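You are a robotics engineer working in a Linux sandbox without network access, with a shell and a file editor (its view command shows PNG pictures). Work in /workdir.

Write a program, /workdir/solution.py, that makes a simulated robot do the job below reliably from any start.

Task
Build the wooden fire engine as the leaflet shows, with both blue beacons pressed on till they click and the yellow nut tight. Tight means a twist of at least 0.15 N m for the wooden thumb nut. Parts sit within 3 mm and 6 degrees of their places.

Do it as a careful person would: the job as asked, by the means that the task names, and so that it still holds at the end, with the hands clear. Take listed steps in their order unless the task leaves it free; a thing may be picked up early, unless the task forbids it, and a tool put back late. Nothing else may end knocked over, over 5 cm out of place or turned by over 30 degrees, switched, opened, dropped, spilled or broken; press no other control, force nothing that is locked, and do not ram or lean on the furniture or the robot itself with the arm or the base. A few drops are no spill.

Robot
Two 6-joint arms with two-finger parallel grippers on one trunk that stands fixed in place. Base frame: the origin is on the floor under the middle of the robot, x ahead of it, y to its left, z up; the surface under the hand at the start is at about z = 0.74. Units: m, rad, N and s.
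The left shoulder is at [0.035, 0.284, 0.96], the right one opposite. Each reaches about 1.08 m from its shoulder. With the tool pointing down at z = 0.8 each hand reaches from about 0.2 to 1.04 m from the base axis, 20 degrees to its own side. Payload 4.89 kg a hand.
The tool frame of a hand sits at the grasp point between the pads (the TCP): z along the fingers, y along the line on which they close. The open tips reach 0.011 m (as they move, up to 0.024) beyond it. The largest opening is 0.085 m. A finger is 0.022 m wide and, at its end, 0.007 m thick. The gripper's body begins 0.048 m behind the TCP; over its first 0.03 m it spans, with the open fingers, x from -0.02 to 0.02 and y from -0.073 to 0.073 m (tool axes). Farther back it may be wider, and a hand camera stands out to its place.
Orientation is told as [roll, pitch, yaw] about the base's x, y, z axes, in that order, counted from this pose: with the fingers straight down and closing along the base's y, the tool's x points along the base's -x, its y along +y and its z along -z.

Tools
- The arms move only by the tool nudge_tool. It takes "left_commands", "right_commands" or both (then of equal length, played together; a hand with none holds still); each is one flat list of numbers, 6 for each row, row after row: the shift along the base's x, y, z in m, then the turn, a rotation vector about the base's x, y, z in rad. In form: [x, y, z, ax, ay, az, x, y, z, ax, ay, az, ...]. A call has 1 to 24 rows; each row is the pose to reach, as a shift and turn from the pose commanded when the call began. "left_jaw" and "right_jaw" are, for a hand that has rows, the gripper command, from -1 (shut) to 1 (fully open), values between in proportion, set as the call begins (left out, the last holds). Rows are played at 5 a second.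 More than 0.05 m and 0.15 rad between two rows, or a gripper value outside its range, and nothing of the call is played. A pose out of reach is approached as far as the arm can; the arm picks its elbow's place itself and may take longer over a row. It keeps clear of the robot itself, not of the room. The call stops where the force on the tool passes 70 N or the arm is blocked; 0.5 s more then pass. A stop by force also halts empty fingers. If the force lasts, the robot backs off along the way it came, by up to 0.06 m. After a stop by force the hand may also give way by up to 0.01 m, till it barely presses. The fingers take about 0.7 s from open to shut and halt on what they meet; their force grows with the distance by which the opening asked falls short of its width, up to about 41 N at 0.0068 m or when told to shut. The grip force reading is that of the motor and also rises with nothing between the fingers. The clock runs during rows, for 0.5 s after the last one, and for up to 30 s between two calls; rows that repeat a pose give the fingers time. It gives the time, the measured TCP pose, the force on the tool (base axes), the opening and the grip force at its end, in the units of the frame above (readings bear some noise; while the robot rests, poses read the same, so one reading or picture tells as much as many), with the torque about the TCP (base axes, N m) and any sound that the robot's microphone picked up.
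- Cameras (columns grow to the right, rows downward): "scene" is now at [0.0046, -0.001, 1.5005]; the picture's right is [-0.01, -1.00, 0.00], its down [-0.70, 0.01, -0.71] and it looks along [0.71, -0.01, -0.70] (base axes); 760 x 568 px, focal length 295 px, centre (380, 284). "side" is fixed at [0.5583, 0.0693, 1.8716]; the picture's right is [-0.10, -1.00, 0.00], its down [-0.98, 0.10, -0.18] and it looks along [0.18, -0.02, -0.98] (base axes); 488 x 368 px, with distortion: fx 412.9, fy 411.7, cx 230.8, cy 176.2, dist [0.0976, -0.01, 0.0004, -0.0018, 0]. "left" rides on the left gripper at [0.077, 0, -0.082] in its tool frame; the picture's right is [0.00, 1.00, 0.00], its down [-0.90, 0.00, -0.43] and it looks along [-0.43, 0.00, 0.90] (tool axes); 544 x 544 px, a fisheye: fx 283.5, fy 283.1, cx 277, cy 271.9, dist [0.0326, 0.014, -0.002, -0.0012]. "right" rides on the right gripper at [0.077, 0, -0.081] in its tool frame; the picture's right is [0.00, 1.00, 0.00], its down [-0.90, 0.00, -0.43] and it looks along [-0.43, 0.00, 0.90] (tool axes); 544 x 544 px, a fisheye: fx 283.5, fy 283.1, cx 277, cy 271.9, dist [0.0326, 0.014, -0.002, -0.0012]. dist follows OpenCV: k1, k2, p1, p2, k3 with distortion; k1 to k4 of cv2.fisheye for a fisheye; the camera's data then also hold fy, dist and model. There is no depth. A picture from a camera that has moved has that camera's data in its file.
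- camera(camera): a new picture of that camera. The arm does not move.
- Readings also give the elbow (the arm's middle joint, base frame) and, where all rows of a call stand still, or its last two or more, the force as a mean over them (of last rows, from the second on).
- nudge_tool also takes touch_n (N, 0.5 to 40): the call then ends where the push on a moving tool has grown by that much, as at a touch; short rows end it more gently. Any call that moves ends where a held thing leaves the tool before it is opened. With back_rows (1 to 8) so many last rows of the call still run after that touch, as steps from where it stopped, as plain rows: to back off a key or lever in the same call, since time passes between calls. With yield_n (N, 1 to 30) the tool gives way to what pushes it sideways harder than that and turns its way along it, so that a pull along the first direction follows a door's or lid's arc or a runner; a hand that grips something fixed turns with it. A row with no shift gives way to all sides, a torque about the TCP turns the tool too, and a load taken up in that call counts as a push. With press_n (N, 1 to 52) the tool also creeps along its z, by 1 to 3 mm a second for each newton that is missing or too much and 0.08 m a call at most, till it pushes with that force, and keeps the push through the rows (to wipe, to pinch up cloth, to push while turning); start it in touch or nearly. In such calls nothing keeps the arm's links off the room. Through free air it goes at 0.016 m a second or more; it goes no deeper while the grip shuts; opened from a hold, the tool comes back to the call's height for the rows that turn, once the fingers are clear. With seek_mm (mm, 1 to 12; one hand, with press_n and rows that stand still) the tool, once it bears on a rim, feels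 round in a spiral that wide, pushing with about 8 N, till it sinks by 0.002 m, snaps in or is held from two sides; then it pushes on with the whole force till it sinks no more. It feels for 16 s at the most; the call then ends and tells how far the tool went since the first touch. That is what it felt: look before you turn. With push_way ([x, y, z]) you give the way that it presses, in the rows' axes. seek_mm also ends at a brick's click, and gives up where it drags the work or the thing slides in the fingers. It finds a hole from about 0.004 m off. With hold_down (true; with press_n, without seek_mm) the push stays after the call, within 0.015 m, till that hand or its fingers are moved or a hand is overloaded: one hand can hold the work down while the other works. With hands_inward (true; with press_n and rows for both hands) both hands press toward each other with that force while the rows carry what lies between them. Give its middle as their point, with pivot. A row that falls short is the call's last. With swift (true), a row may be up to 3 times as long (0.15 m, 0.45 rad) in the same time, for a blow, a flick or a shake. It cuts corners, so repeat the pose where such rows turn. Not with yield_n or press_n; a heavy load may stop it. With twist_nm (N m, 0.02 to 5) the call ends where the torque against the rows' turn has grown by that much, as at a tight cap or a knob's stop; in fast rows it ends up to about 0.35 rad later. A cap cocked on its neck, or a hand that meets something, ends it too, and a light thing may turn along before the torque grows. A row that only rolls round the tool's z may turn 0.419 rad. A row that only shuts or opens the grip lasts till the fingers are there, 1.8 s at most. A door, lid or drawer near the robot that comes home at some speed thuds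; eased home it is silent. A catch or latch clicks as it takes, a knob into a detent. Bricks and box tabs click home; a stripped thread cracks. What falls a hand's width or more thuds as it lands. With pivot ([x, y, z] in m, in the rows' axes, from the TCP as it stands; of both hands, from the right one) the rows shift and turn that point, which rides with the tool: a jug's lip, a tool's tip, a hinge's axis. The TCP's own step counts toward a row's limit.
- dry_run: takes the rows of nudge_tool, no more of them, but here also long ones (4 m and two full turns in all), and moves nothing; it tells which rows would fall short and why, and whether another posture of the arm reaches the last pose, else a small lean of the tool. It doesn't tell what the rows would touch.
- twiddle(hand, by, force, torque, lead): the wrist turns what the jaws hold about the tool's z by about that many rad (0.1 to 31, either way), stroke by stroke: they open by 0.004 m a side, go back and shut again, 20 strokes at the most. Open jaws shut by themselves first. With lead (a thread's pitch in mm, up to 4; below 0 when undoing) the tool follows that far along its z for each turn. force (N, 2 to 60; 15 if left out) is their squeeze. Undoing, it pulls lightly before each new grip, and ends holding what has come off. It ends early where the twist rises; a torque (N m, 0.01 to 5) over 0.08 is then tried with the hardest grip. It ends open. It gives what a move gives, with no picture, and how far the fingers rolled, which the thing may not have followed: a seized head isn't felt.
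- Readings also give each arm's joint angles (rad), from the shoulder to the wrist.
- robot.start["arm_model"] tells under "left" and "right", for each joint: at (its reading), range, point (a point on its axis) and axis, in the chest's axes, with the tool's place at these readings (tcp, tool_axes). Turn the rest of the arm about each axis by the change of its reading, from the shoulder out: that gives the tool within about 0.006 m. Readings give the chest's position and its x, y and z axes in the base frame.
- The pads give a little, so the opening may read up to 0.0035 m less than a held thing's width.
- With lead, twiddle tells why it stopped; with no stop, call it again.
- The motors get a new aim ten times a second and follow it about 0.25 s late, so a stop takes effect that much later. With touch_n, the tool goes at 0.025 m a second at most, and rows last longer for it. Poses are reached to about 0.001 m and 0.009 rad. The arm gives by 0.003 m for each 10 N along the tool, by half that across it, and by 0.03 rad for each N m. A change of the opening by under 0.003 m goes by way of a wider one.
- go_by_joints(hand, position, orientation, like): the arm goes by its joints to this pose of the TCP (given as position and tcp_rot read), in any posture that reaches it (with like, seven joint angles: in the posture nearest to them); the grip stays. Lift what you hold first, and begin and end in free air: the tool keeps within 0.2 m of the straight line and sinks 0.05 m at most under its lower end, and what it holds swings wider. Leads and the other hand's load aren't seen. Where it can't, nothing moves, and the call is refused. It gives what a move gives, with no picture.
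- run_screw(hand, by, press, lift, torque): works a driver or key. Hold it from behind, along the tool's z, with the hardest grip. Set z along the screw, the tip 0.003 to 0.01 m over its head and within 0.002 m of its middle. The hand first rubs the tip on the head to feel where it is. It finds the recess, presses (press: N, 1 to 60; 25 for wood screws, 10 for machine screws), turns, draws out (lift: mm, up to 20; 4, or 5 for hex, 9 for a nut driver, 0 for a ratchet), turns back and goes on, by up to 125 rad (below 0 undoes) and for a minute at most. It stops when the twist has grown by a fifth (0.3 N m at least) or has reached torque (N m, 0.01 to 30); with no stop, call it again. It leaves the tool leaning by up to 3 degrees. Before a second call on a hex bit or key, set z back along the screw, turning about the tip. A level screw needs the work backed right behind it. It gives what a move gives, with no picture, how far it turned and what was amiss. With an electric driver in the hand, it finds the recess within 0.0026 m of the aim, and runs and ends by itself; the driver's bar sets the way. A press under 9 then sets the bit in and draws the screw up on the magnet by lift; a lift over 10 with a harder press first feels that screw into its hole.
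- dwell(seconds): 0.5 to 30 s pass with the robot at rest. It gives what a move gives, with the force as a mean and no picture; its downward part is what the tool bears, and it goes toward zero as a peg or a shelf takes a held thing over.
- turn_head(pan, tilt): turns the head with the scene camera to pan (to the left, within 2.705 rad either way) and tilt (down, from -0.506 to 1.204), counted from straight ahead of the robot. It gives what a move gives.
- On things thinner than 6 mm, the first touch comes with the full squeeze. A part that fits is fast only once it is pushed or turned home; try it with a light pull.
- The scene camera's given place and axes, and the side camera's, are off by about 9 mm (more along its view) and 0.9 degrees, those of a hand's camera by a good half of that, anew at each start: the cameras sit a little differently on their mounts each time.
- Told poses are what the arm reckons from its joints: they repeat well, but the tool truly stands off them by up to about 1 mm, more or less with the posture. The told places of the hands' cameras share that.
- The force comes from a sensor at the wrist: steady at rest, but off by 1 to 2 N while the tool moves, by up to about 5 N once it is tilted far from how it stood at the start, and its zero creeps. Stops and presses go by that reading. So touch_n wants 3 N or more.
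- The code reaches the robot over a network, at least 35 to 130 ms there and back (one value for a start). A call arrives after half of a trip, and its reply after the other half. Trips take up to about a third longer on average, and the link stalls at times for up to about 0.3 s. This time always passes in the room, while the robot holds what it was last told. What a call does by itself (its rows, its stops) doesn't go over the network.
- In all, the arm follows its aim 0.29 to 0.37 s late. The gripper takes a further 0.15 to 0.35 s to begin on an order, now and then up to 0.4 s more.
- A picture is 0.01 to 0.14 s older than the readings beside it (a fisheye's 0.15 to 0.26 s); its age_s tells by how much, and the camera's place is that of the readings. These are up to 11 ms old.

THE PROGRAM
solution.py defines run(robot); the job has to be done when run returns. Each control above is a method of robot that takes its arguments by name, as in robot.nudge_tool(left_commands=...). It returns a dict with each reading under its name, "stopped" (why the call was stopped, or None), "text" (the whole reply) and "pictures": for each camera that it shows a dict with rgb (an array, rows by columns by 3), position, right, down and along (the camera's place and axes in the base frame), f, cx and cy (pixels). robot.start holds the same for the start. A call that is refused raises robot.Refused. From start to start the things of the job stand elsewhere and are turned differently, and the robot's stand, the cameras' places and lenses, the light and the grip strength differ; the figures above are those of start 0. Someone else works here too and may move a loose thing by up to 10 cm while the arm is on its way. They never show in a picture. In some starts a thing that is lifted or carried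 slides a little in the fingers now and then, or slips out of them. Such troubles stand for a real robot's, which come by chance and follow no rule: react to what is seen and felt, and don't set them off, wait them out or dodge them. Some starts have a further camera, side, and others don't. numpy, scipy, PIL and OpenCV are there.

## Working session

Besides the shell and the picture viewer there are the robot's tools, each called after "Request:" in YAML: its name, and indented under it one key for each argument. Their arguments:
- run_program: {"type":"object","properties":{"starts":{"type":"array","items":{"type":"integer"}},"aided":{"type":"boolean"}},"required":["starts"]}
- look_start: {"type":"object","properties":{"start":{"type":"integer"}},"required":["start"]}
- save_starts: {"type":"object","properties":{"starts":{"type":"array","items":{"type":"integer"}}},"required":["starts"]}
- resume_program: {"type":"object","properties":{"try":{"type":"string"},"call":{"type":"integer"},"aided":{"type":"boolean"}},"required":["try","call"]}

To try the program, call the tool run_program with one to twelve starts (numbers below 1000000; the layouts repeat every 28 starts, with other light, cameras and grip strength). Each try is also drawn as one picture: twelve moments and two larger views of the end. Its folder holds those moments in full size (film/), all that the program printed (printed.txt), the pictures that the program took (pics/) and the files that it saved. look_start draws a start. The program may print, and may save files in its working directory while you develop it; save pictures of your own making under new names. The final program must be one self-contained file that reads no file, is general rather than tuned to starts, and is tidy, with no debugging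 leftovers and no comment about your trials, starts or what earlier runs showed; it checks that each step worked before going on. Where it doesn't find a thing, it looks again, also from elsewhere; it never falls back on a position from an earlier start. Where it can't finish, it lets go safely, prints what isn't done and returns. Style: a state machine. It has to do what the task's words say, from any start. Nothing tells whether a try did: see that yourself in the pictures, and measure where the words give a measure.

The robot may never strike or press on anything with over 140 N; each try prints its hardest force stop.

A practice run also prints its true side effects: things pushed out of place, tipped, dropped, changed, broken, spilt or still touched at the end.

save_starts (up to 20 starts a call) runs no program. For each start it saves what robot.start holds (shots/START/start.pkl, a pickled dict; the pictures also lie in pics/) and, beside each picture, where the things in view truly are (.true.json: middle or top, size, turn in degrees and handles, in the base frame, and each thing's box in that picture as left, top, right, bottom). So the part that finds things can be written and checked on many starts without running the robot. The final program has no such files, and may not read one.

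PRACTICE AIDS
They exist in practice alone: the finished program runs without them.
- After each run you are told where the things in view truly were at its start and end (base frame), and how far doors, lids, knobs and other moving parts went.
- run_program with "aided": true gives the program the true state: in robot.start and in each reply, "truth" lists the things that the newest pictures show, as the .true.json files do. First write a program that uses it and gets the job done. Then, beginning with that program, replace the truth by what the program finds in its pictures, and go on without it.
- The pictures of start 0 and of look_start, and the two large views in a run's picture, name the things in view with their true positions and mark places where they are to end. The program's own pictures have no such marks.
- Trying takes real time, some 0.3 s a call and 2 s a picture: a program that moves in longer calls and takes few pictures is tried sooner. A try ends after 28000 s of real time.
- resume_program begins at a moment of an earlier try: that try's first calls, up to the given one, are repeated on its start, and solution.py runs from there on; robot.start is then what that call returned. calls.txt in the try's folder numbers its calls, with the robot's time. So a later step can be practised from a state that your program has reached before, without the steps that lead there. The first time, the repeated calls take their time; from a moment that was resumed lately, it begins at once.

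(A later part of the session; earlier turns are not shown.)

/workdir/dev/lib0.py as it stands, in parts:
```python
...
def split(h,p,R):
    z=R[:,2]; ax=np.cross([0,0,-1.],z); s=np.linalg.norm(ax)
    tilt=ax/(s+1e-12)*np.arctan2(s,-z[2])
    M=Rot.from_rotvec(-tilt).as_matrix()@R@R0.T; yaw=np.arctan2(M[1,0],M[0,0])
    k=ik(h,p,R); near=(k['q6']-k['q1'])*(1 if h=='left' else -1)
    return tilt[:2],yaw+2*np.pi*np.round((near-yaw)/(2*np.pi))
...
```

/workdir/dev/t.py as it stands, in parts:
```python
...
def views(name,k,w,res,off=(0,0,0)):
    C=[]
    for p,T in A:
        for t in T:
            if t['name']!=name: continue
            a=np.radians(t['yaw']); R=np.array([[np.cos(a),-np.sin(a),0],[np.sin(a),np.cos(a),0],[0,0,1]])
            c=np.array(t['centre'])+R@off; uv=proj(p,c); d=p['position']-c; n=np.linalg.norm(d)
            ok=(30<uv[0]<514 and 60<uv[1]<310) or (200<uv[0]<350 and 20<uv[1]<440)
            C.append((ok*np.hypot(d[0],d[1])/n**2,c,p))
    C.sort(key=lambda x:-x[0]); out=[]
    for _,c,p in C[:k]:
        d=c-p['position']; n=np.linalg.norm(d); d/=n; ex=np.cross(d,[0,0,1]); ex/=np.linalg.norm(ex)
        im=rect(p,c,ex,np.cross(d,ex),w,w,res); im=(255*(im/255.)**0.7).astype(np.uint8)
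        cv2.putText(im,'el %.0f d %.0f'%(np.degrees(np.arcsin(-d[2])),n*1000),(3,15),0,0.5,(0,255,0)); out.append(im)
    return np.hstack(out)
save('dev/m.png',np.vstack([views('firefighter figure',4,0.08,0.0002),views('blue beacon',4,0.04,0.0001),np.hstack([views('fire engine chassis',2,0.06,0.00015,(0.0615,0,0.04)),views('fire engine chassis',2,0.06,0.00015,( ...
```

View /workdir/dev/m.png

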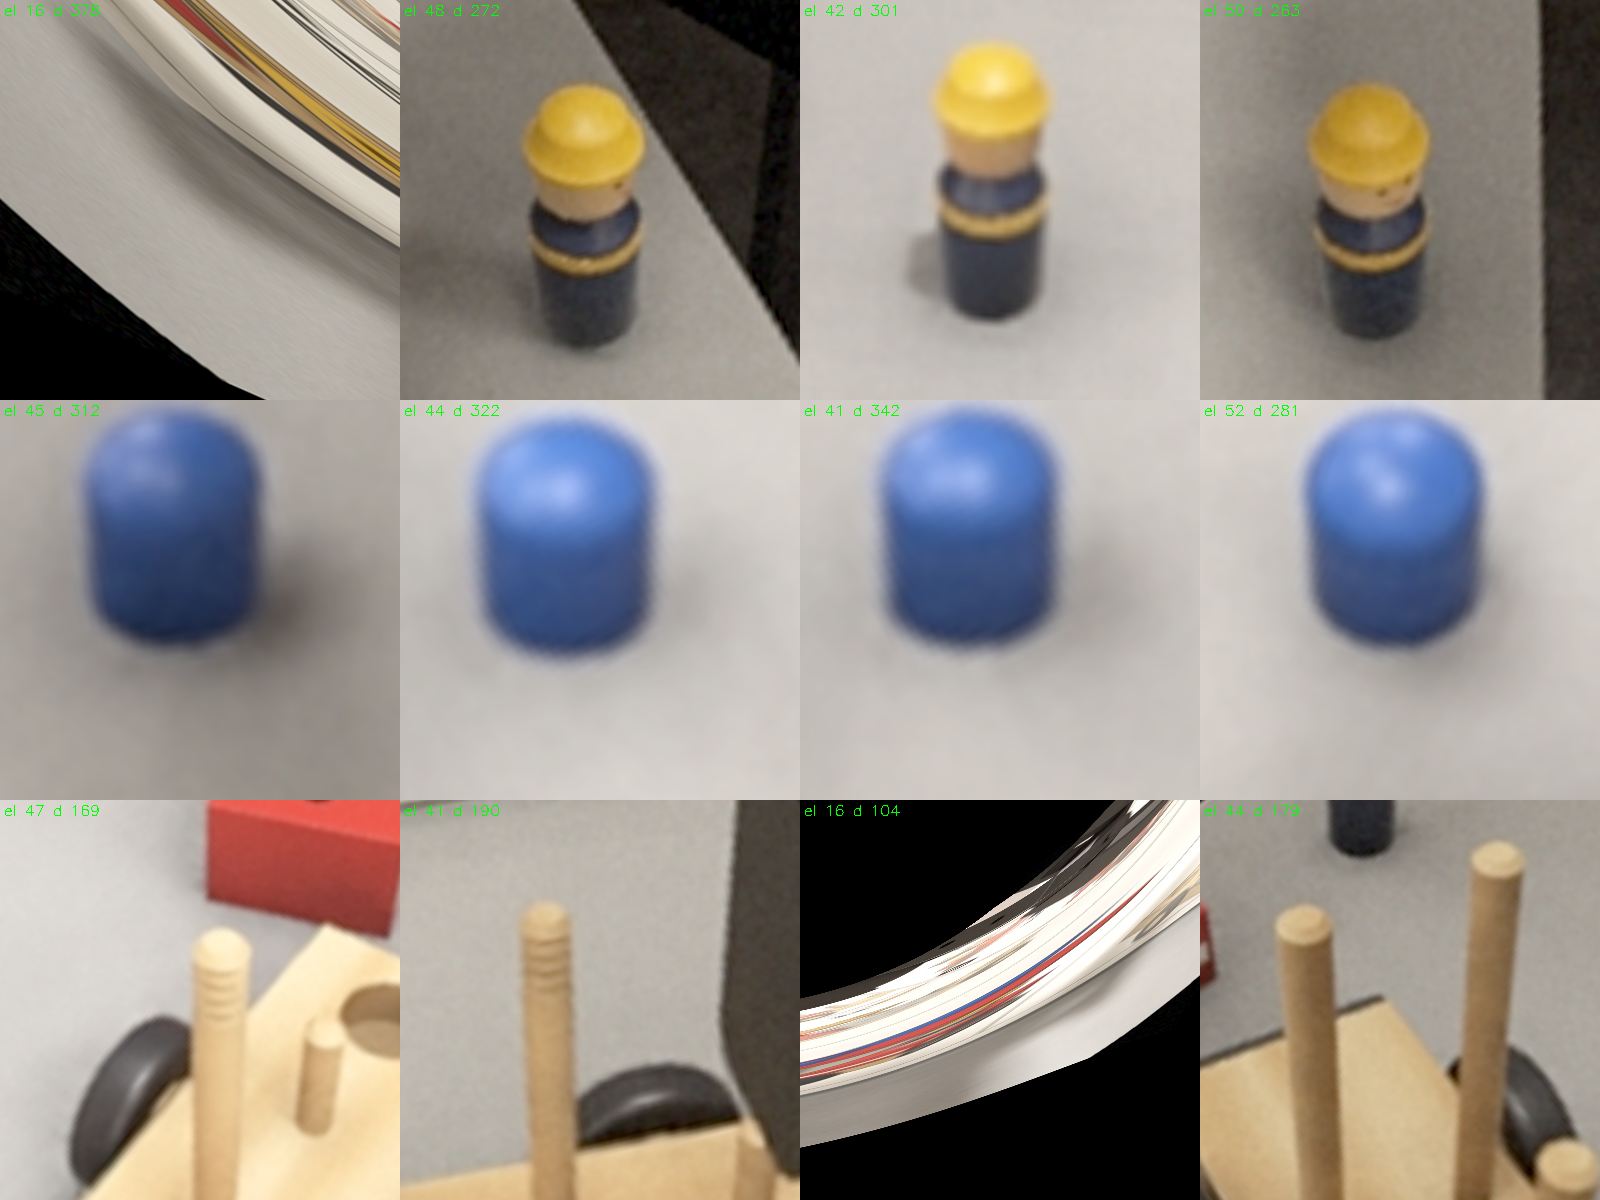

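```bash
cd /workdir; mkdir -p src; cat > src/a_geometry.py <<'E'
"""Builds the wooden fire engine of the leaflet with two arms.

The hand cameras are calibrated on the spot, and 3-D models of the parts are fitted to the edges in their
pictures. A planner picks a hand and a grasp that reach both the part and its place without touching anything
else. A state machine (class Builder) takes the leaflet's steps in order and checks each by touch and by sight.
"""
import itertools
from collections import namedtuple

import cv2
import numpy as np
from scipy.spatial import cKDTree
from scipy.spatial.transform import Rotation

MM = 0.001
TABLE = 0.74
UP = np.array([0.0, 0.0, 1.0])
HANDS = ("left", "right")
SIDE = {"left": 1, "right": -1}
OTHER = {"left": "right", "right": "left"}


# ---------------------------------------------------------------------------------------------------- poses

def rotation(vector):
    return Rotation.from_rotvec(vector).as_matrix()


def rotvec(matrix):
    return Rotation.from_matrix(matrix).as_rotvec()


def spin(yaw):
    c, s = np.cos(yaw), np.sin(yaw)
    return np.array([[c, -s, 0.0], [s, c, 0.0], [0.0, 0.0, 1.0]])


def unit(v):
    return v / (np.linalg.norm(v, axis=-1, keepdims=True) + 1e-12)


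def wrap(angle, period=2 * np.pi):
    return (angle + period / 2) % period - period / 2


def ramp(value, low, high):
    return np.clip((value - low) / (high - low), 0, 1)


class Pose:
    """A rigid motion: the turn R, then the shift p."""

    def __init__(self, p=(0, 0, 0), R=None):
        self.p = np.array(p, float)
        self.R = np.eye(3) if R is None else R

    def __matmul__(self, other):
        return Pose(self.R @ other.p + self.p, self.R @ other.R)

    def __call__(self, points):
        return points @ self.R.T + self.p

    def inverse(self):
        return Pose(-self.R.T @ self.p, self.R.T)

    def shifted(self, shift):
        return Pose(self.p + shift, self.R)

    def raised(self, height):
        return self.shifted(UP * height)

    def nudged(self, step):
        """Shifted by step[:3] and turned about its own origin by step[3:]."""
        return Pose(self.p + step[:3], rotation(step[3:]) @ self.R)

    def step_to(self, other):
        return np.r_[other.p - self.p, rotvec(other.R @ self.R.T)]

    @property
    def yaw(self):
        return np.arctan2(self.R[1, 0], self.R[0, 0])

    @property
    def tilt(self):
        return np.arccos(np.clip(self.R[2, 2], -1, 1))


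# --------------------------------------------------------------------------------------------------- solids

class Solids:
    """A set of boxes and cylinders (round about their own z), for sight lines and clearances."""

    def __init__(self, centre=(), axes=(), half=(), is_round=()):
        self.centre = np.reshape(centre, (-1, 3))
        self.axes = np.reshape(axes, (-1, 3, 3))
        self.half = np.reshape(half, (-1, 3))
        self.is_round = np.array(is_round, bool)

    @staticmethod
    def box(low, high, axes=None, is_round=False):
        """One solid from its corners in mm, which count along the given axes."""
        low, high = np.minimum(low, high) * MM, np.maximum(low, high) * MM
        axes = np.eye(3) if axes is None else axes
        return Solids(axes @ (low + high) / 2, axes, (high - low) / 2, [is_round])

    @staticmethod
    def join(groups):
        groups = [Solids(), *groups]
        return Solids(*(np.concatenate([getattr(g, key) for g in groups])
                        for key in ("centre", "axes", "half", "is_round")))

    def at(self, pose):
        return Solids(pose(self.centre), pose.R @ self.axes, self.half, self.is_round)

    def grown(self, margin):
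        return Solids(self.centre, self.axes, self.half + margin, self.is_round)

    def some(self, keep):
        return Solids(self.centre[keep], self.axes[keep], self.half[keep], self.is_round[keep])

    def local(self, points):
        """The points in the axes of each solid, as (solid, axis, point)."""
        axes = self.axes.transpose(0, 2, 1)
        return axes @ points.T - axes @ self.centre[:, :, None]

    def distances(self, points):
        """Signed distances, as (solid, point)."""
        q = np.abs(self.local(points))
        q[self.is_round, 0] = np.hypot(q[self.is_round, 0], q[self.is_round, 1])
        q[self.is_round, 1] = 0
        q -= self.half[:, :, None]
        return np.sqrt((np.maximum(q, 0) ** 2).sum(1)) + np.minimum(q.max(1), 0)

    def hide(self, points, eye):
        """Which of the points can't be seen from the eye."""
        if not len(points):
            return np.zeros(0, bool)
        middle = points.mean(0)
        line = eye - middle
        along = np.clip((self.centre - middle) @ line / (line @ line), 0, 1)
        aside = np.linalg.norm(self.centre - middle - along[:, None] * line, axis=1)
        near = self.some(aside < np.linalg.norm(self.half, axis=1) + np.linalg.norm(points - middle, axis=1).max())
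        origin = near.local(points)
        way = near.local(eye[None]) - origin + 1e-12
        half = near.half[:, :, None]
        one, two = (-half - origin) / way, (half - origin) / way
        enter, leave = np.minimum(one, two).max(1), np.maximum(one, two).min(1)
        r = near.is_round
        o, w = origin[r, :2], way[r, :2]
        a, b, c = (w * w).sum(1), (o * w).sum(1), (o * o).sum(1) - half[r, 0] ** 2
        root = np.sqrt(np.maximum(b * b - a * c, 0))
        enter[r], leave[r] = np.maximum(enter[r], (-b - root) / a), np.minimum(leave[r], (-b + root) / a)
        return (np.maximum(enter, 0) < np.minimum(leave, 1)).any(0)


def tip_reach(width):
    """How far the finger tips stand beyond the TCP at an opening; they swing on links."""
    return np.sqrt(0.05715 ** 2 - (width / 2 - 0.0054) ** 2) - 0.0325


def gripper_solids(width):
    """The gripper with its camera and wrist, in the tool frame."""
    h, tip = width / 2 / MM, tip_reach(width) / MM
    solids = [Solids.box((-20, -42, -105), (20, 42, -54)),
              Solids.box((-39, -39, -200), (39, 39, -102), is_round=True),
              Solids.box((-57, -17, -130), (-30, 17, -85)),
              Solids.box((35, -8, -132), (70, 8, -104)),
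              Solids.box((63, -15, -122), (102, 15, -85))]
    for s in (1, -1):
        solids += [Solids.box((-11, s * h, tip - 38), (11, s * (h + 7.5), tip)),
                   Solids.box((-7.5, s * (h + 7), tip - 42), (7.5, s * (h + 14), tip - 6)),
                   Solids.box((-19.5, s * (h + 1), tip - 56), (19.5, s * (h + 15), tip - 38)),
                   Solids.box((-19.5, s * (h / 2 + 3), -90), (19.5, s * (h + 12), tip - 54)),
                   Solids.box((-14, s * (h + 10), tip - 62), (14, s * (h + 33), tip - 44)),
                   Solids.box((-14, s * (h + 10), -100), (14, s * (63 + h / 4), tip - 62))]
    return Solids.join(solids)


# ---------------------------------------------------------------------------------------- models of the parts

SHARP, SMOOTH, HOLLOW = 0, 1, 2
COLOURS = ("red", "wood", "yellow", "blue", "white", "grey", "black")


class Shape:
    """A part's solids, edges and coloured skin. It is drawn in mm, from the middle of its underside.

    turns: in how many ways it looks the same about its z (0: in any).
    """

    def __init__(self, name, size, turns):
        self.name, self.size, self.turns = name, np.array(size) * MM, turns
        self.solids = Solids()
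        self.edges = np.zeros((0, 14))  # point, tangent, the two faces' normals, kind, feature
        self.limbs = np.zeros((0, 9))   # point on the axis, axis, radius, slope, feature
        self.skin = np.zeros((0, 7))    # point, normal, colour
        self.spacing = 3.0 if max(size) > 100 else 2.5 if max(size) > 62 else 1.8
        self.features = itertools.count()

    def _stations(self, length, spacing):
        count = max(1, int(round(length / spacing)))
        return ((np.arange(count) + 0.5) / count)[:, None]

    def _add(self, table, points, *columns):
        rows = np.hstack([points * MM] + [np.broadcast_to(c, (len(points), np.shape(c)[-1])) for c in columns])
        setattr(self, table, np.vstack([getattr(self, table), rows]))

    def _line(self, a, b, one, two):
        points = a + (b - a) * self._stations(np.linalg.norm(b - a), self.spacing)
        self._add("edges", points, unit(b - a), one, two, [SHARP, next(self.features)])

    def prism(self, corners, z0, z1, colour):
        corners = np.c_[corners, np.zeros(len(corners))]
        paint = [COLOURS.index(colour)]
        low, span = corners.min(0), np.ptp(corners, axis=0)
        face = np.array([low + span * (u, v, 0) for u in self._stations(span[0], 2 * self.spacing)[:, 0]
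                         for v in self._stations(span[1], 2 * self.spacing)[:, 0]])
        for a, b, c in zip(corners, np.roll(corners, -1, 0), np.roll(corners, -2, 0)):
            out = unit(np.cross(b - a, UP))
            self._line(a + UP * z1, b + UP * z1, out, UP)
            self._line(a + UP * z0, b + UP * z0, out, -UP)
            self._line(b + UP * z0, b + UP * z1, out, unit(np.cross(c - b, UP)))
            face = face[(face - a) @ out < -1]
            for z in z0 + (z1 - z0) * self._stations(z1 - z0, 8):
                self._add("skin", a + UP * z + (b - a) * self._stations(np.linalg.norm(b - a), 8), out, paint)
        self._add("skin", face + UP * z1, UP, paint)
        self._add("skin", face + UP * z0, -UP, paint)
        return self

    def block(self, low, high, colour):
        self.solids = Solids.join([self.solids, Solids.box(low, high)])
        corners = [(low[0], low[1]), (high[0], low[1]), (high[0], high[1]), (low[0], high[1])]
        return self.prism(corners, low[2], high[2], colour)

    def slab(self, colour):
        x, y, z = self.size / MM
        return self.block((-x / 2, -y / 2, 0), (x / 2, y / 2, z), colour)

    def _ring(self, radius, spacing, axes):
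        angle = 2 * np.pi * self._stations(max(2 * np.pi * radius, 12 * spacing), spacing)
        return np.cos(angle) * axes[:, 0] + np.sin(angle) * axes[:, 1]

    def _rims(self, profile, origin, axes):
        """The circles at the corners of a profile of (radius, height) that has the wood on its left."""
        axis = axes[:, 2]
        for before, (r, z), after in zip(profile, profile[1:], profile[2:]):
            a, b = unit(np.subtract((r, z), before)), unit(np.subtract(after, (r, z)))
            kind = HOLLOW if a[0] * b[1] < a[1] * b[0] else SMOOTH if a @ b > 0.3 else SHARP
            if kind == HOLLOW and a @ b > 0.3:
                continue
            out = self._ring(r, 0.7 * self.spacing, axes)
            self._add("edges", origin + r * out + z * axis, np.cross(axis, out),
                      a[1] * out - a[0] * axis, b[1] * out - b[0] * axis, [kind, next(self.features)])

    def turned(self, profile, colours, origin=(0, 0, 0), axes=np.eye(3)):
        """A turned piece, from its profile of (radius, height), bottom to top, with one colour a stretch."""
        origin, axis = np.array(origin, float), axes[:, 2]
        self._rims(profile, origin, axes)
        for (r0, z0), (r1, z1), colour in zip(profile, profile[1:], itertools.cycle(colours.split())):
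            length = np.hypot(r1 - r0, z1 - z0)
            if z1 > z0:
                t = self._stations(length, self.spacing)
                self._add("limbs", origin + (z0 + t * (z1 - z0)) * axis, axis, (r0 + t * (r1 - r0)) * MM,
                          [(r1 - r0) / (z1 - z0), next(self.features)])
                r, foot = min(r0, r1), origin @ axes
                self.solids = Solids.join([self.solids, Solids.box(foot + (-r, -r, z0), foot + (r, r, z1), axes, True)])
            for t in self._stations(length, 2 * self.spacing)[:, 0] if length > 2 and colour != "-" else ():
                r, z = r0 + t * (r1 - r0), z0 + t * (z1 - z0)
                out = self._ring(r, 2 * self.spacing, axes)
                self._add("skin", origin + r * out + z * axis, ((z1 - z0) * out - (r1 - r0) * axis) / length,
                          [COLOURS.index(colour)])
        return self

    def drilled(self, places, radius=4.5, top=None):
        """Holes right through; with top, a recess in the face at that height."""
        z = self.size[2] / MM if top is None else top
        profile = [(radius + 1, z), (radius, z), (radius, 0), (radius + 1, 0)]
        for x, y in places:
            self._rims(profile if top is None else profile[:3], np.array([x, y, 0.0]), np.eye(3))
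            self.skin = self.skin[np.hypot(*(self.skin[:, :2] / MM - (x, y)).T) > radius + 1]
        return self

    def outline(self, eye):
        """Points, tangents and feature numbers of the edges that show from the eye, all in the part's frame."""
        e = self.edges
        sight = unit(eye - e[:, :3])
        one, two = (sight * e[:, 6:9]).sum(1) > 0, (sight * e[:, 9:12]).sum(1) > 0
        e = e[np.select([e[:, 12] == SHARP, e[:, 12] == SMOOTH], [one | two, one ^ two], one & two)]
        points, tangents, features = [e[:, :3]], [e[:, 3:6]], [e[:, 13]]
        centre, axis, radius, slope = self.limbs[:, :3], self.limbs[:, 3:6], self.limbs[:, 6:7], self.limbs[:, 7:8]
        height = ((eye - centre) * axis).sum(1, keepdims=True)
        across = eye - centre - height * axis
        cos = (radius + slope * height) / (np.linalg.norm(across, axis=1, keepdims=True) + 1e-9)
        shows = np.abs(cos[:, 0]) < 0.98
        for s in (1, -1) if shows.any() else ():
            out = cos * unit(across) + s * np.sqrt(np.maximum(1 - cos ** 2, 0)) * np.cross(axis, unit(across))
            points.append((centre + radius * out)[shows])
            tangents.append(unit(axis + slope * out)[shows])
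            features.append(self.limbs[shows, 8])
        points, tangents, features = np.vstack(points), np.vstack(tangents), np.concatenate(features)
        seen = ~self.solids.grown(-0.2 * MM).hide(points, eye)
        return points[seen], tangents[seen], features[seen]


BED = 36.0  # the top of the chassis board over the table, mm
CAB_X, POST_X, SCREW_X, REEL_X, STAND_X = -92.0, -46.0, 58.0, 96.0, 131.0


def chassis_shape():
    shape = Shape("chassis", (307, 94, 121), 1)
    shape.block((-150, -30, 16), (150, 30, BED), "wood").drilled([(STAND_X, 0)], 11.75, BED)
    shape.block((-157, -30, 18), (-150, 30, 32), "black")
    for x, y, top in ((CAB_X, 16, 120), (CAB_X, -16, 120), (POST_X, 0, 106), (-10, 0, 56), (22, 0, 56),
                      (SCREW_X, 0, 121), (REEL_X, 0, 62)):
        shape.turned([(5, BED), (4, BED), (4, top - 2), (2.5, top), (0, top)], "wood", (x, y, 0))
    for x, s in itertools.product((-110, 88), (1, -1)):
        shape.turned([(12, -7), (19, -7), (21, -4), (21, 4), (19, 7), (12, 7)], "black", (x, s * 40, 21),
                     rotation([-s * np.pi / 2, 0, 0]))
    return shape


def ladder_shape():
    shape = Shape("ladder", (142, 38, 12), 2)
    for s in (1, -1):
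        shape.block((-71, 16 * s - 3, 0), (71, 16 * s + 3, 12), "wood")
        shape.block((52 * s - 10, -13, 0), (52 * s + 10, 13, 12), "wood")
    for x in (-28, -14, 0, 14, 28):
        shape.turned([(2.5, -13), (2.5, 13)], "wood", (x, 0, 6), rotation([np.pi / 2, 0, 0]))
    x, y = np.abs(shape.edges[:, :2].T) / MM
    shape.edges = shape.edges[(np.abs(y - 13) > 0.1) | (np.abs(x - 52) > 10.1)]
    return shape.drilled([(-52, 0), (52, 0)])


def nut_shape():
    shape = Shape("nut", (28, 32.3, 16), 6)
    shape.solids = Solids.join(Solids.box((-14, -8.08, 0), (14, 8.08, 16), spin(k * np.pi / 3)) for k in range(3))
    corners = [spin((k + 0.5) * np.pi / 3)[:2, 0] * 16.17 for k in range(6)]
    return shape.prism(corners, 0, 16, "yellow").drilled([(0, 0)])


CHASSIS = chassis_shape()
CAB = Shape("cab block", (72, 56, 26), 1).slab("red").drilled([(20, 16), (20, -16)]).drilled([(-16, 0)], 11.75)
WALL = Shape("cab wall", (32, 56, 38), 2).slab("white").drilled([(0, 16), (0, -16)])
ROOF = Shape("cab roof", (68, 56, 11), 1).slab("red").drilled([(18, 16), (18, -16)])
TANK = Shape("water tank", (66, 56, 36), 2).slab("red").drilled([(18, 0), (-18, 0)])
LOCKER = Shape("locker", (66, 56, 36), 2).slab("grey").drilled([(18, 0), (-18, 0)])
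DECK = Shape("deck board", (134, 56, 10), 2).slab("wood").drilled([(52, 0), (-52, 0)])
REST = Shape("ladder rest", (22, 44, 14), 2).slab("white").drilled([(0, 0)])
RING = Shape("turntable ring", (38, 38, 14), 0).turned([(0, 0), (19, 0), (19, 14), (0, 14)], "black").drilled([(0, 0)])
LADDER = ladder_shape()
NUT = nut_shape()
REEL = Shape("hose reel", (34, 34, 26), 0).turned(
    [(0, 0), (17, 0), (17, 3), (16, 3), (16, 23), (17, 23), (17, 26), (0, 26)], "red red - - - red red").drilled([(0, 0)])
BEACON = Shape("beacon", (18, 18, 21), 0).turned([(0, 0), (9, 0), (9, 17), (4, 21), (0, 21)], "blue")
FIGURE = Shape("firefighter", (22, 22, 61), 0).turned(
    [(0, 0), (10.5, 0), (10.5, 33), (7, 38), (9, 42), (9, 51), (11, 51), (11, 52), (8.5, 55), (7.5, 58), (4, 61), (0, 61)],
    "black black black - wood - yellow yellow yellow yellow yellow")
STOCK = (CAB, WALL, ROOF, TANK, LOCKER, DECK, REST, RING, LADDER, NUT, REEL, BEACON, BEACON, FIGURE, FIGURE)


class Thing:
    """A part and where it is believed to be."""

    def __init__(self, shape, pose):
        self.shape, self.pose = shape, pose

    @property
    def solids(self):
        return self.shape.solids.at(self.pose)

    @property
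    def middle(self):
        return self.pose(UP * self.shape.size[2] / 2)


def solids_of(things):
    return Solids.join(thing.solids for thing in things)


E
cat > src/b_vision.py <<'E'
# --------------------------------------------------------------------------------------------------- vision

Trace = namedtuple("Trace", "points pixels normals gain features")


class View:
    """A picture of a hand camera. mounts holds, for each hand, how its camera truly sits against the told place."""

    def __init__(self, picture, hand, tool, width, mounts):
        self.hand, self.tool, self.mounts = hand, tool, mounts
        self.told = Pose(picture["position"],
                         rotation(rotvec(np.c_[picture["right"], picture["down"], picture["along"]])))
        self.focal = np.array([picture["f"], picture["fy"]])
        self.centre = np.array([picture["cx"], picture["cy"]])
        self.dist = picture["dist"]
        self.rgb = np.ascontiguousarray(picture["rgb"])
        solids = gripper_solids(width)
        self.fingers = solids.some(solids.centre[:, 2] > -0.1).at(tool)
        self.slack = Pose()

    @property
    def camera(self):
        return self.told @ self.mounts[self.hand] @ self.slack

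    def project(self, points):
        camera = self.camera
        q = (points - camera.p) @ camera.R
        r = np.hypot(q[..., 0], q[..., 1]) + 1e-12
        angle = np.minimum(np.arctan2(r, q[..., 2]), 1.5)
        a2, k = angle * angle, self.dist
        scale = angle * (1 + a2 * (k[0] + a2 * (k[1] + a2 * (k[2] + a2 * k[3])))) / r
        return q[..., :2] * scale[..., None] * self.focal + self.centre

    def covers(self, pixels, border=6):
        rows, columns = self.rgb.shape[:2]
        u, v = pixels[..., 0], pixels[..., 1]
        in_lens = np.linalg.norm((pixels - self.centre) / self.focal, axis=-1) < 1.08
        return in_lens & (u > border) & (v > border) & (u < columns - border) & (v < rows - border)

    def blockers(self, things, margin=1.5 * MM):
        return Solids.join([self.fingers, solids_of(things)]).grown(margin)

    def trace(self, thing, blockers):
        """The thing's visible edge points; gain tells the pixels along the normal for each metre of shift."""
        eye = self.camera.p
        points, tangents, features = thing.shape.outline(thing.pose.inverse()(eye))
        points, tangents = thing.pose(points), tangents @ thing.pose.R.T
        keep = self.covers(self.project(points)) & (np.abs((unit(eye - points) * tangents).sum(1)) < 0.97)
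        keep[keep] = ~blockers.hide(points[keep], eye)
        points, tangents, features = points[keep], tangents[keep], features[keep]
        pixels, flow = self.flow(points)
        along = unit(np.einsum("nk,nkp->np", tangents, flow))
        normals = np.c_[-along[:, 1], along[:, 0]]
        return Trace(points, pixels, normals, np.einsum("nkp,np->nk", flow, normals), features)

    def flow(self, points):
        """The points' pixels, and how these move with the points."""
        pixels = self.project(points)
        return pixels, (self.project(points[:, None] + 1e-5 * np.eye(3)) - pixels[:, None]) / 1e-5

    def edge_peaks(self, trace, reach):
        """The picture's edges along each normal of a trace: their offsets (pixels) and their merits (0 to 1)."""
        steps = np.arange(-reach - 1, reach + 1.01, 0.5)
        tangents = np.c_[trace.normals[:, 1], -trace.normals[:, 0]]
        line = trace.pixels[:, None] + steps[:, None] * trace.normals[:, None]
        left, middle, right = (sample(smoothed(self), line + s * tangents[:, None], cv2.INTER_CUBIC)
                               for s in (-1.2, 0, 1.2))
        mean = (left + middle + right) / 3
        slope = np.linalg.norm(mean[:, 2:] - mean[:, :-2], axis=2)
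        before, here, after = slope[:, :-2], slope[:, 1:-1], slope[:, 2:]
        sideways = np.linalg.norm(right - left, axis=2)[:, 2:-2] / 2.4
        floor = 3.0 + 0.025 * mean[:, 2:-2].mean(2)
        merit = here ** 2 / (here ** 2 + 4 * sideways ** 2 + floor ** 2)
        merit *= (here > before) & (here >= after) & (merit > 0.15)
        merit *= np.sqrt(here / (cv2.dilate(here, np.ones((1, 13), np.uint8)) + 1e-6))
        offset = steps[2:-2] + np.clip(0.25 * (after - before) / np.maximum(2 * here - before - after, 1e-6), -0.3, 0.3)
        best = np.argsort(-merit, axis=1)[:, :4]
        return np.take_along_axis(offset, best, 1), np.take_along_axis(merit, best, 1)


def sample(image, pixels, how=cv2.INTER_LINEAR):
    """The image's values at pixels given as (row, column, 2)."""
    return cv2.remap(image, np.ascontiguousarray(pixels, np.float32), None, how, borderMode=cv2.BORDER_REPLICATE)


@functools.lru_cache(maxsize=24)
def smoothed(view):
    return cv2.GaussianBlur(view.rgb.astype(np.float32), (0, 0), 0.7)


def edge_field(image, blur):
    """Two channels that tell the way (as a doubled angle) and the clearness of the edge at each pixel."""
    gx, gy = (cv2.Sobel(image, cv2.CV_32F, k, 1 - k, scale=0.125) for k in (1, 0))
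    total = np.ones((1, 3), np.float32)
    xx, yy, xy = (cv2.GaussianBlur(cv2.transform(m, total), (0, 0), 0.7) for m in (gx * gx, gy * gy, gx * gy))
    energy = xx + yy
    norm = np.maximum(energy, cv2.GaussianBlur(energy, (0, 0), 1.5)) + (2.0 + 0.007 * cv2.transform(image, total)) ** 2
    return cv2.GaussianBlur(cv2.merge([(xx - yy) / norm, 2 * xy / norm]), (0, 0), blur)


@functools.lru_cache(maxsize=24)
def view_edges(view):
    return edge_field(smoothed(view), 1.0)


def doubled(normals):
    return np.c_[normals[:, 0] ** 2 - normals[:, 1] ** 2, 2 * normals[:, 0] * normals[:, 1]]


def slide(views, thing, others, span, step, turns=(0.0,), ways=np.eye(3)[:2], axis=UP):
    """The best pose on a grid of shifts along two ways and of turns about an axis, and its score."""
    grid = np.arange(-round(span / step), round(span / step) + 1) * step
    shifts = np.array(list(itertools.product(grid, grid))) @ ways
    blockers = [view.blockers(others) for view in views]
    best = (-1.0, thing.pose)
    for turn in turns:
        R = rotation(axis * turn)
        trial = Thing(thing.shape, Pose(thing.middle + R @ (thing.pose.p - thing.middle), R @ thing.pose.R))
        score, count = np.zeros(len(shifts)), 20
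        for view, blocker in zip(views, blockers):
            trace = view.trace(trial, blocker)
            if len(trace.points):
                some = slice(None, None, 1 + len(trace.points) // 150)
                field = sample(view_edges(view), view.project(trace.points[some] + shifts[:, None]))
                score += (field * doubled(trace.normals[some])).sum((1, 2))
                count += field.shape[1]
        if score.max() / count > best[0]:
            best = (score.max() / count, trial.pose.shifted(shifts[score.argmax()]))
    return best


def crowding(trace):
    """A low weight for the edge points that have another edge so close by that the two blur into one."""
    weight = np.ones(len(trace.points))
    i, j = cKDTree(trace.pixels).query_pairs(5.0, output_type="ndarray").T
    gap = np.abs(((trace.pixels[i] - trace.pixels[j]) * trace.normals[i]).sum(1))
    close = ((trace.features[i] != trace.features[j]) & (gap > 0.4) & (gap < 3.0)
             & (np.abs((trace.normals[i] * trace.normals[j]).sum(1)) > 0.9))
    weight[i[close]] = weight[j[close]] = 0.15
    return weight


def lever(trace, origin):
    """How the edge points move along their normals when their body shifts, or turns about the origin."""
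    return np.c_[trace.gain, np.cross(trace.points - origin, trace.gain)]


def match(offsets, merits, expected, blur):
    """For each edge point, where its edge lies in the picture and how sure that is."""
    weights = merits * np.exp(-0.5 * ((offsets - expected[:, None]) / blur) ** 2)
    total = weights.sum(1)
    return (weights * offsets).sum(1) / (total + 1e-9), total / (total + 0.25)


def stiffness(shift_mm, turn_deg, axes=np.eye(3)):
    """A prior on a pose, from its spreads along and about the given axes."""
    both = np.kron(np.eye(2), axes)
    spread = np.r_[np.ones(3) * shift_mm * MM, np.radians(np.ones(3) * turn_deg)]
    return both @ np.diag(spread ** -2.0) @ both.T


ON_TABLE = stiffness((20, 20, 0.3), (0.1, 0.1, 20))


def fit(views, thing, others, prior=ON_TABLE, reaches=(4, 2.5), anchor=None):
    """Moves the thing so that its edges fall on those in the pictures."""
    anchor = anchor or thing.pose
    blockers = [view.blockers(others) for view in views]
    for reach in reaches:
        rows = []
        for view, blocker in zip(views, blockers):
            trace = view.trace(thing, blocker)
            if len(trace.points) > 3:
                rows.append((lever(trace, thing.pose.p), *view.edge_peaks(trace, reach), crowding(trace)))
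        if not rows:
            return
        J, offsets, merits, trust = (np.concatenate(column) for column in zip(*rows))
        step, pull = np.zeros(6), prior @ thing.pose.step_to(anchor)
        for blur in np.geomspace(reach / 2, 0.6, 6):
            target, weight = match(offsets, merits, J @ step, blur)
            weighted = J.T * weight * trust
            step = np.linalg.solve(weighted @ J + prior, weighted @ target + pull)
        thing.pose = thing.pose.nudged(step)


def adjust(views, things, reaches):
    """Fits the things, the cameras' mounts and the arm's small error at each picture all together."""
    mounts = views[0].mounts
    keys = [*HANDS, *views, *things]
    slots = {key: np.arange(6) + 6 * k for k, key in enumerate(keys)}
    anchors = [thing.pose for thing in things]
    for reach in reaches:
        priors = [(stiffness(6, 1), mounts[hand].step_to(Pose())) for hand in HANDS]
        priors += [(stiffness(0.25, 0.04), view.slack.step_to(Pose())) for view in views]
        priors += [(ON_TABLE, thing.pose.step_to(anchor)) for thing, anchor in zip(things, anchors)]
        rows = []
        for view, thing in itertools.product(views, things):
            if np.linalg.norm(thing.pose.p - view.camera.p) > 0.5:
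                continue
            trace = view.trace(thing, view.blockers([t for t in things if t is not thing], 2.5 * MM))
            if len(trace.points) > 10:
                seen = -lever(trace, view.camera.p) @ np.kron(np.eye(2), view.camera.R)
                rows.append((np.r_[slots[view.hand], slots[view], slots[thing]],
                             np.c_[seen, seen, lever(trace, thing.pose.p)], *view.edge_peaks(trace, reach),
                             crowding(trace)))
        step = np.zeros(6 * len(keys))
        for blur in np.geomspace(reach / 2, 0.6, 5):
            A = block_diag(*(prior for prior, _ in priors))
            b = np.concatenate([prior @ way for prior, way in priors])
            for slot, J, offsets, merits, trust in rows:
                target, weight = match(offsets, merits, J @ step[slot], blur)
                weighted = J.T * weight * trust
                A[np.ix_(slot, slot)] += weighted @ J
                b[slot] += weighted @ target
            step = np.linalg.solve(A, b)
        for hand in HANDS:
            mounts[hand] = mounts[hand] @ Pose().nudged(step[slots[hand]])
        for view in views:
            view.slack = view.slack @ Pose().nudged(step[slots[view]])
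        for thing in things:
            thing.pose = thing.pose.nudged(step[slots[thing]])


def calibrate(views, chassis):
    """Finds the cameras' mounts from where each picture shows the roughly known chassis."""
    mounts = views[0].mounts
    rows = []
    for view in views:
        if len(view.trace(chassis, view.blockers([])).points) < 200:
            continue
        score, pose = slide([view], chassis, [], 0.024, 0.002, np.radians([-4, -2, 0, 2, 4]))
        seen = Thing(CHASSIS, pose)
        fit([view], seen, [], stiffness(6, (0.7, 0.7, 3)), (6, 4, 2.5))
        trace = view.trace(seen, view.blockers([]))
        if score > 0.2 and len(trace.points) > 100:
            J = np.zeros((len(trace.points), 18))
            k = 6 * HANDS.index(view.hand)
            J[:, k:k + 6] = -lever(trace, view.camera.p) @ np.kron(np.eye(2), view.camera.R)
            J[:, 12:] = lever(trace, seen.pose.p)
            rows.append((J, J[:, 12:] @ chassis.pose.step_to(seen.pose)))
    weights, step = np.ones(len(rows)), np.zeros(18)
    for _ in range(12 if rows else 0):
        A = block_diag(stiffness(3, 0.3), stiffness(3, 0.3), 100 * ON_TABLE)
        step = np.linalg.solve(A + sum(w * J.T @ J for w, (J, _) in zip(weights, rows)),
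                               sum(w * J.T @ d for w, (J, d) in zip(weights, rows)))
        weights = np.array([1 / (1 + np.mean((J @ step - d) ** 2)) for J, d in rows])
    for k, hand in enumerate(HANDS):
        mounts[hand] = mounts[hand] @ Pose().nudged(step[6 * k:6 * k + 6])
    chassis.pose = chassis.pose.nudged(step[12:] * (1, 1, 0, 0, 0, 1))
    adjust(views, [chassis], (4, 2.5))


E
sed -i 's/^import itertools/import functools\nimport itertools/; s/^from scipy.spatial import cKDTree/from scipy.linalg import block_diag\nfrom scipy.spatial import cKDTree/' src/a_geometry.py
cat > dev/common.py <<'E'
import glob,pickle,time,os,sys
for f in sorted(glob.glob('/workdir/src/[a-y]_*.py')): exec(compile(open(f).read(),f,'exec'))
np.set_printoptions(precision=2,suppress=True,linewidth=200)
NAMES={'fire engine chassis':CHASSIS,'cab block':CAB,'cab wall':WALL,'cab roof':ROOF,'firefighter figure':FIGURE,'water tank block':TANK,'locker block':LOCKER,'deck board':DECK,'ladder rest':REST,'turntable ring':RING,'toy ladder':LADDER,'hose reel':REEL,'blue beacon':BEACON,'wooden thumb nut':NUT}
def truth(T):
    out=[]
    for t in T:
        s=NAMES[t['name']]; P=Pose([*t['centre'][:2],TABLE],spin(np.radians(t['yaw'])))
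        if s is CHASSIS: P=P@Pose([0.0035,0,0])
        out.append(Thing(s,P))
    return out
def load(f):
    S=pickle.load(open(f,'rb')); T=S[0]['truth'] if '004' not in f else S[-1]['truth']
    m={h:Pose() for h in HANDS}; V=[]
    for s in S:
        if s['tag']=='leaf': continue
        h=s['cam']; L=s['last']
        tool=Pose(L[h+'_position'],Rotation.from_euler('xyz',L[h+'_tcp_rot']).as_matrix()@np.diag([-1.,1,-1]))
        v=View(s['pic'],h,tool,L[h+'_width'],m); v.tag=s['tag']; V.append(v)
    return V,truth(T)
def overlay(view,things,k=3,crop=None,size=None):
    im=cv2.resize(view.rgb,None,fx=k,fy=k,interpolation=cv2.INTER_CUBIC)
    for t in things:
        tr=view.trace(t,view.blockers([o for o in things if o is not t],0.0005))
        for u in tr.pixels: cv2.circle(im,tuple(np.round(((u+.5)*k-.5)*16).astype(int).tolist()),16,(0,255,0),-1,cv2.LINE_AA,4)
    if crop is not None:
        u=(view.project(crop[0])+.5)*k; r=int(crop[1]*283/np.linalg.norm(crop[0]-view.camera.p)*k)
        im=cv2.getRectSubPix(im,(2*r,2*r),(float(u[0]),float(u[1])))
    return cv2.resize(im,(size,size),interpolation=cv2.INTER_AREA) if size else im
def sheet(ims,n,name='/workdir/dev/m.png'):
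    ims=list(ims); ims+=[ims[0]*0]*(-len(ims)%n)
    cv2.imwrite(name,np.vstack([np.hstack(ims[i:i+n]) for i in range(0,len(ims),n)])[:,:,::-1])
E
cat > dev/cal.py <<'E'
from common import *
out={}
for f in sorted(glob.glob('runs/00[46]*/shots.pkl')):
    V,T=load(f); T0=[t.pose for t in T]; t0=time.time()
    calibrate(V,T[0]); m=V[0].mounts; a=[Pose().step_to(m[h])*1000 for h in HANDS]; t1=time.time()
    adjust(V,T,(4,2.5,2))
    print(f,len(T),'%.1f %.1f'%(t1-t0,time.time()-t1))
    for h,x in zip(HANDS,a): print('  ',h,x,Pose().step_to(m[h])*1000-x,'slack',np.std([Pose().step_to(v.slack)*1000 for v in V if v.hand==h],0))
    d=np.array([p.step_to(t.pose)*1000 for p,t in zip(T0,T)]); print('   err',d.mean(0),d.std(0))
    out[f]=({h:(m[h].p,m[h].R) for h in HANDS},[(v.slack.p,v.slack.R) for v in V],[(t.pose.p,t.pose.R) for t in T])
pickle.dump(out,open('dev/cal.pkl','wb'))
E
cat >> dev/common.py <<'E'
def loadcal():
    for f,(m,sl,ps) in pickle.load(open('/workdir/dev/cal.pkl','rb')).items():
        V,T=load(f)
        for h in HANDS: V[0].mounts[h]=Pose(*m[h])
        for v,s in zip(V,sl): v.slack=Pose(*s)
        for t,s in zip(T,ps): t.pose=Pose(*s)
        yield f,V,T
E
export OMP_NUM_THREADS=1; python3 dev/cal.py
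```

```text
runs/004_start0/shots.pkl 16 1.4 1.4
   left [ 1.82  3.3   6.7  14.08 -1.87 -7.92] [-0.81 -0.93 -0.34 -6.74 -0.85 -1.27] slack [0.39 0.27 0.24 0.42 0.65 0.38]
   right [-2.46 -6.    0.99 -2.58 -7.79  5.17] [-1.33  1.03 -1.16  3.24  0.3  -0.09] slack [0.27 0.18 0.27 0.28 0.36 0.29]
   err [-0.    2.36  0.   -0.05 -1.41  0.59] [0.8  1.35 0.41 0.85 3.93 4.22]
runs/006_start29/shots.pkl 16 1.4 1.0
   left [ 0.54  0.4  -4.3  -9.28  2.87 -2.87] [ 0.18  0.56  0.23  1.36 -0.8   0.88] slack [0.49 0.26 0.32 0.43 0.91 0.25]
   right [  2.75  -0.85   1.78 -13.81   0.04  -4.79] [ 0.45  1.27 -0.12  3.75 -0.46  0.52] slack [0.42 0.3  0.22 0.86 1.35 0.31]
   err [ 1.87  1.02  0.05  0.16 -1.89  1.96] [0.77 0.64 0.35 1.   6.05 3.88]
runs/006_start36/shots.pkl 16 1.2 1.0
   left [-2.63 -2.5  -7.1  -6.98 -4.53 -3.25] [-0.01  0.58  0.46  1.69 -0.31  1.94] slack [0.45 0.35 0.26 0.57 0.94 0.41]
   right [ 6.87 -2.8  -0.17  3.81  0.23 -4.18] [ 0.41  1.    0.23  3.21 -0.08  0.6 ] slack [0.46 0.29 0.09 0.85 0.96 0.34]
   err [ 0.74  0.85  0.05  0.09 -1.34  1.36] [0.86 0.94 0.32 0.85 5.57 3.47]
runs/006_start39/shots.pkl 16 1.2 1.0
   left [-4.65  2.38  1.17 16.4  18.73  4.14] [-0.54  1.05  4.94  2.9  -1.48 -0.84] slack [0.47 0.37 0.48 1.02 1.11 1.13]
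   right [ 0.5  -1.59  1.74 -4.22  5.09  2.8 ] [ 0.25 -0.17  0.13 -1.02 -0.5  -2.23] slack [0.26 0.16 0.23 0.47 0.82 0.69]
   err [-1.5  -0.03 -0.04 -0.1  -1.51 -0.46] [1.   0.93 0.31 1.03 4.97 6.96]
runs/006_start40/shots.pkl 16 1.3 1.0
   left [-3.11 -1.46  4.32 -4.52 -1.68 -1.29] [ 0.03  0.82 -0.12  1.95 -0.28 -0.22] slack [0.3  0.39 0.17 0.81 0.66 0.53]
   right [ 2.31 -4.15  4.64 -9.39 -5.66  6.38] [ 0.2   0.64 -0.81  1.07  0.1  -2.27] slack [0.35 0.36 0.25 0.61 0.75 0.32]
   err [-0.89 -0.57 -0.02 -0.12 -1.54 -2.44] [0.92 1.22 0.31 0.62 5.81 3.89]
runs/006_start41/shots.pkl 16 1.2 1.0
   left [  0.78  -2.81 -11.77   0.3   -6.12   0.07] [-0.25  1.29 -0.5   3.07  0.47  0.9 ] slack [0.25 0.18 0.14 0.45 0.73 0.38]
   right [ -0.18   3.35 -12.53  -1.46   1.15  -3.07] [ 0.21  0.8   0.59  2.34  1.2  -0.99] slack [0.2  0.11 0.22 0.5  0.65 0.39]
   err [-0.41 -1.18 -0.01  0.1  -1.83 -1.69] [0.81 0.73 0.33 0.85 5.89 4.42]
runs/006_start43/shots.pkl 16 1.2 1.0
   left [-0.54 -1.34 -7.35  1.4  -3.28 -4.23] [ 0.15  0.97 -0.38  2.08 -0.64  1.22] slack [0.26 0.19 0.17 0.49 0.59 0.53]
   right [ 3.38 -7.92 -0.81  5.21 -3.24  3.65] [ 0.33  0.29 -0.13  0.2  -0.    0.08] slack [0.18 0.14 0.23 0.5  0.48 0.35]
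   err [-0.06 -1.   -0.02  0.01 -1.59  0.67] [0.76 1.   0.33 0.8  5.27 3.39]
runs/006_start47/shots.pkl 16 1.1 1.0
   left [ 0.94 -9.48 -6.14 -1.19 -6.82  1.53] [-0.71  1.58  0.63  4.83  1.98 -1.62] slack [0.34 0.3  0.2  0.59 0.88 0.56]
   right [-2.25  0.32 -4.09 -6.87  9.58  5.42] [ 0.89 -0.25  0.65 -0.66 -2.95 -4.54] slack [0.42 0.27 0.26 0.45 1.01 0.39]
   err [-0.05  1.38  0.03  0.1  -1.82 -0.23] [0.79 0.93 0.37 0.95 5.53 2.21]
runs/006_start51/shots.pkl 16 1.1 0.9
   left [ 0.45 -0.6   8.07 -2.96  1.45  3.45] [ 0.13  0.6  -0.11  1.22 -0.5  -0.7 ] slack [0.39 0.28 0.14 0.57 0.89 0.47]
   right [-10.81  -3.18  -3.94  -0.11  -1.5   11.91] [ 0.46  1.03 -0.82  1.74 -0.38 -1.49] slack [0.28 0.27 0.14 0.59 0.73 0.39]
   err [-0.36 -0.79 -0.01 -0.17 -1.88 -0.8 ] [0.93 0.98 0.33 0.51 6.08 4.85]
runs/006_start52/shots.pkl 16 1.2 1.0
   left [ 0.64  1.03  3.61 -6.02 -1.9  -7.14] [-0.27  1.16  0.18  2.77  1.58  3.42] slack [0.31 0.25 0.14 0.7  0.93 0.32]
   right [ 1.1  -2.53  6.78  3.38 -4.14 -0.99] [-0.92 -0.56  2.74 -0.41  4.39 -0.45] slack [0.28 0.26 0.28 0.84 0.7  0.45]
   err [ 0.44 -1.33 -0.03 -0.13 -1.31  2.27] [1.04 1.1  0.3  0.92 5.51 3.58]
runs/006_start55/shots.pkl 16 1.1 1.0
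   left [-0.42 -0.29  3.46  1.9  -8.39  6.22] [0.03 1.3  0.12 2.58 0.15 2.62] slack [0.33 0.17 0.16 0.27 0.89 0.46]
   right [ -3.55   2.94 -12.42  -4.29  -8.28  -2.3 ] [-2.2  -1.19  1.89 -3.45  9.78  2.42] slack [0.31 0.26 0.22 0.61 1.01 0.36]
   err [ 1.45  0.07  0.02  0.47 -1.53  1.42] [0.65 0.96 0.29 2.23 5.13 4.17]
```

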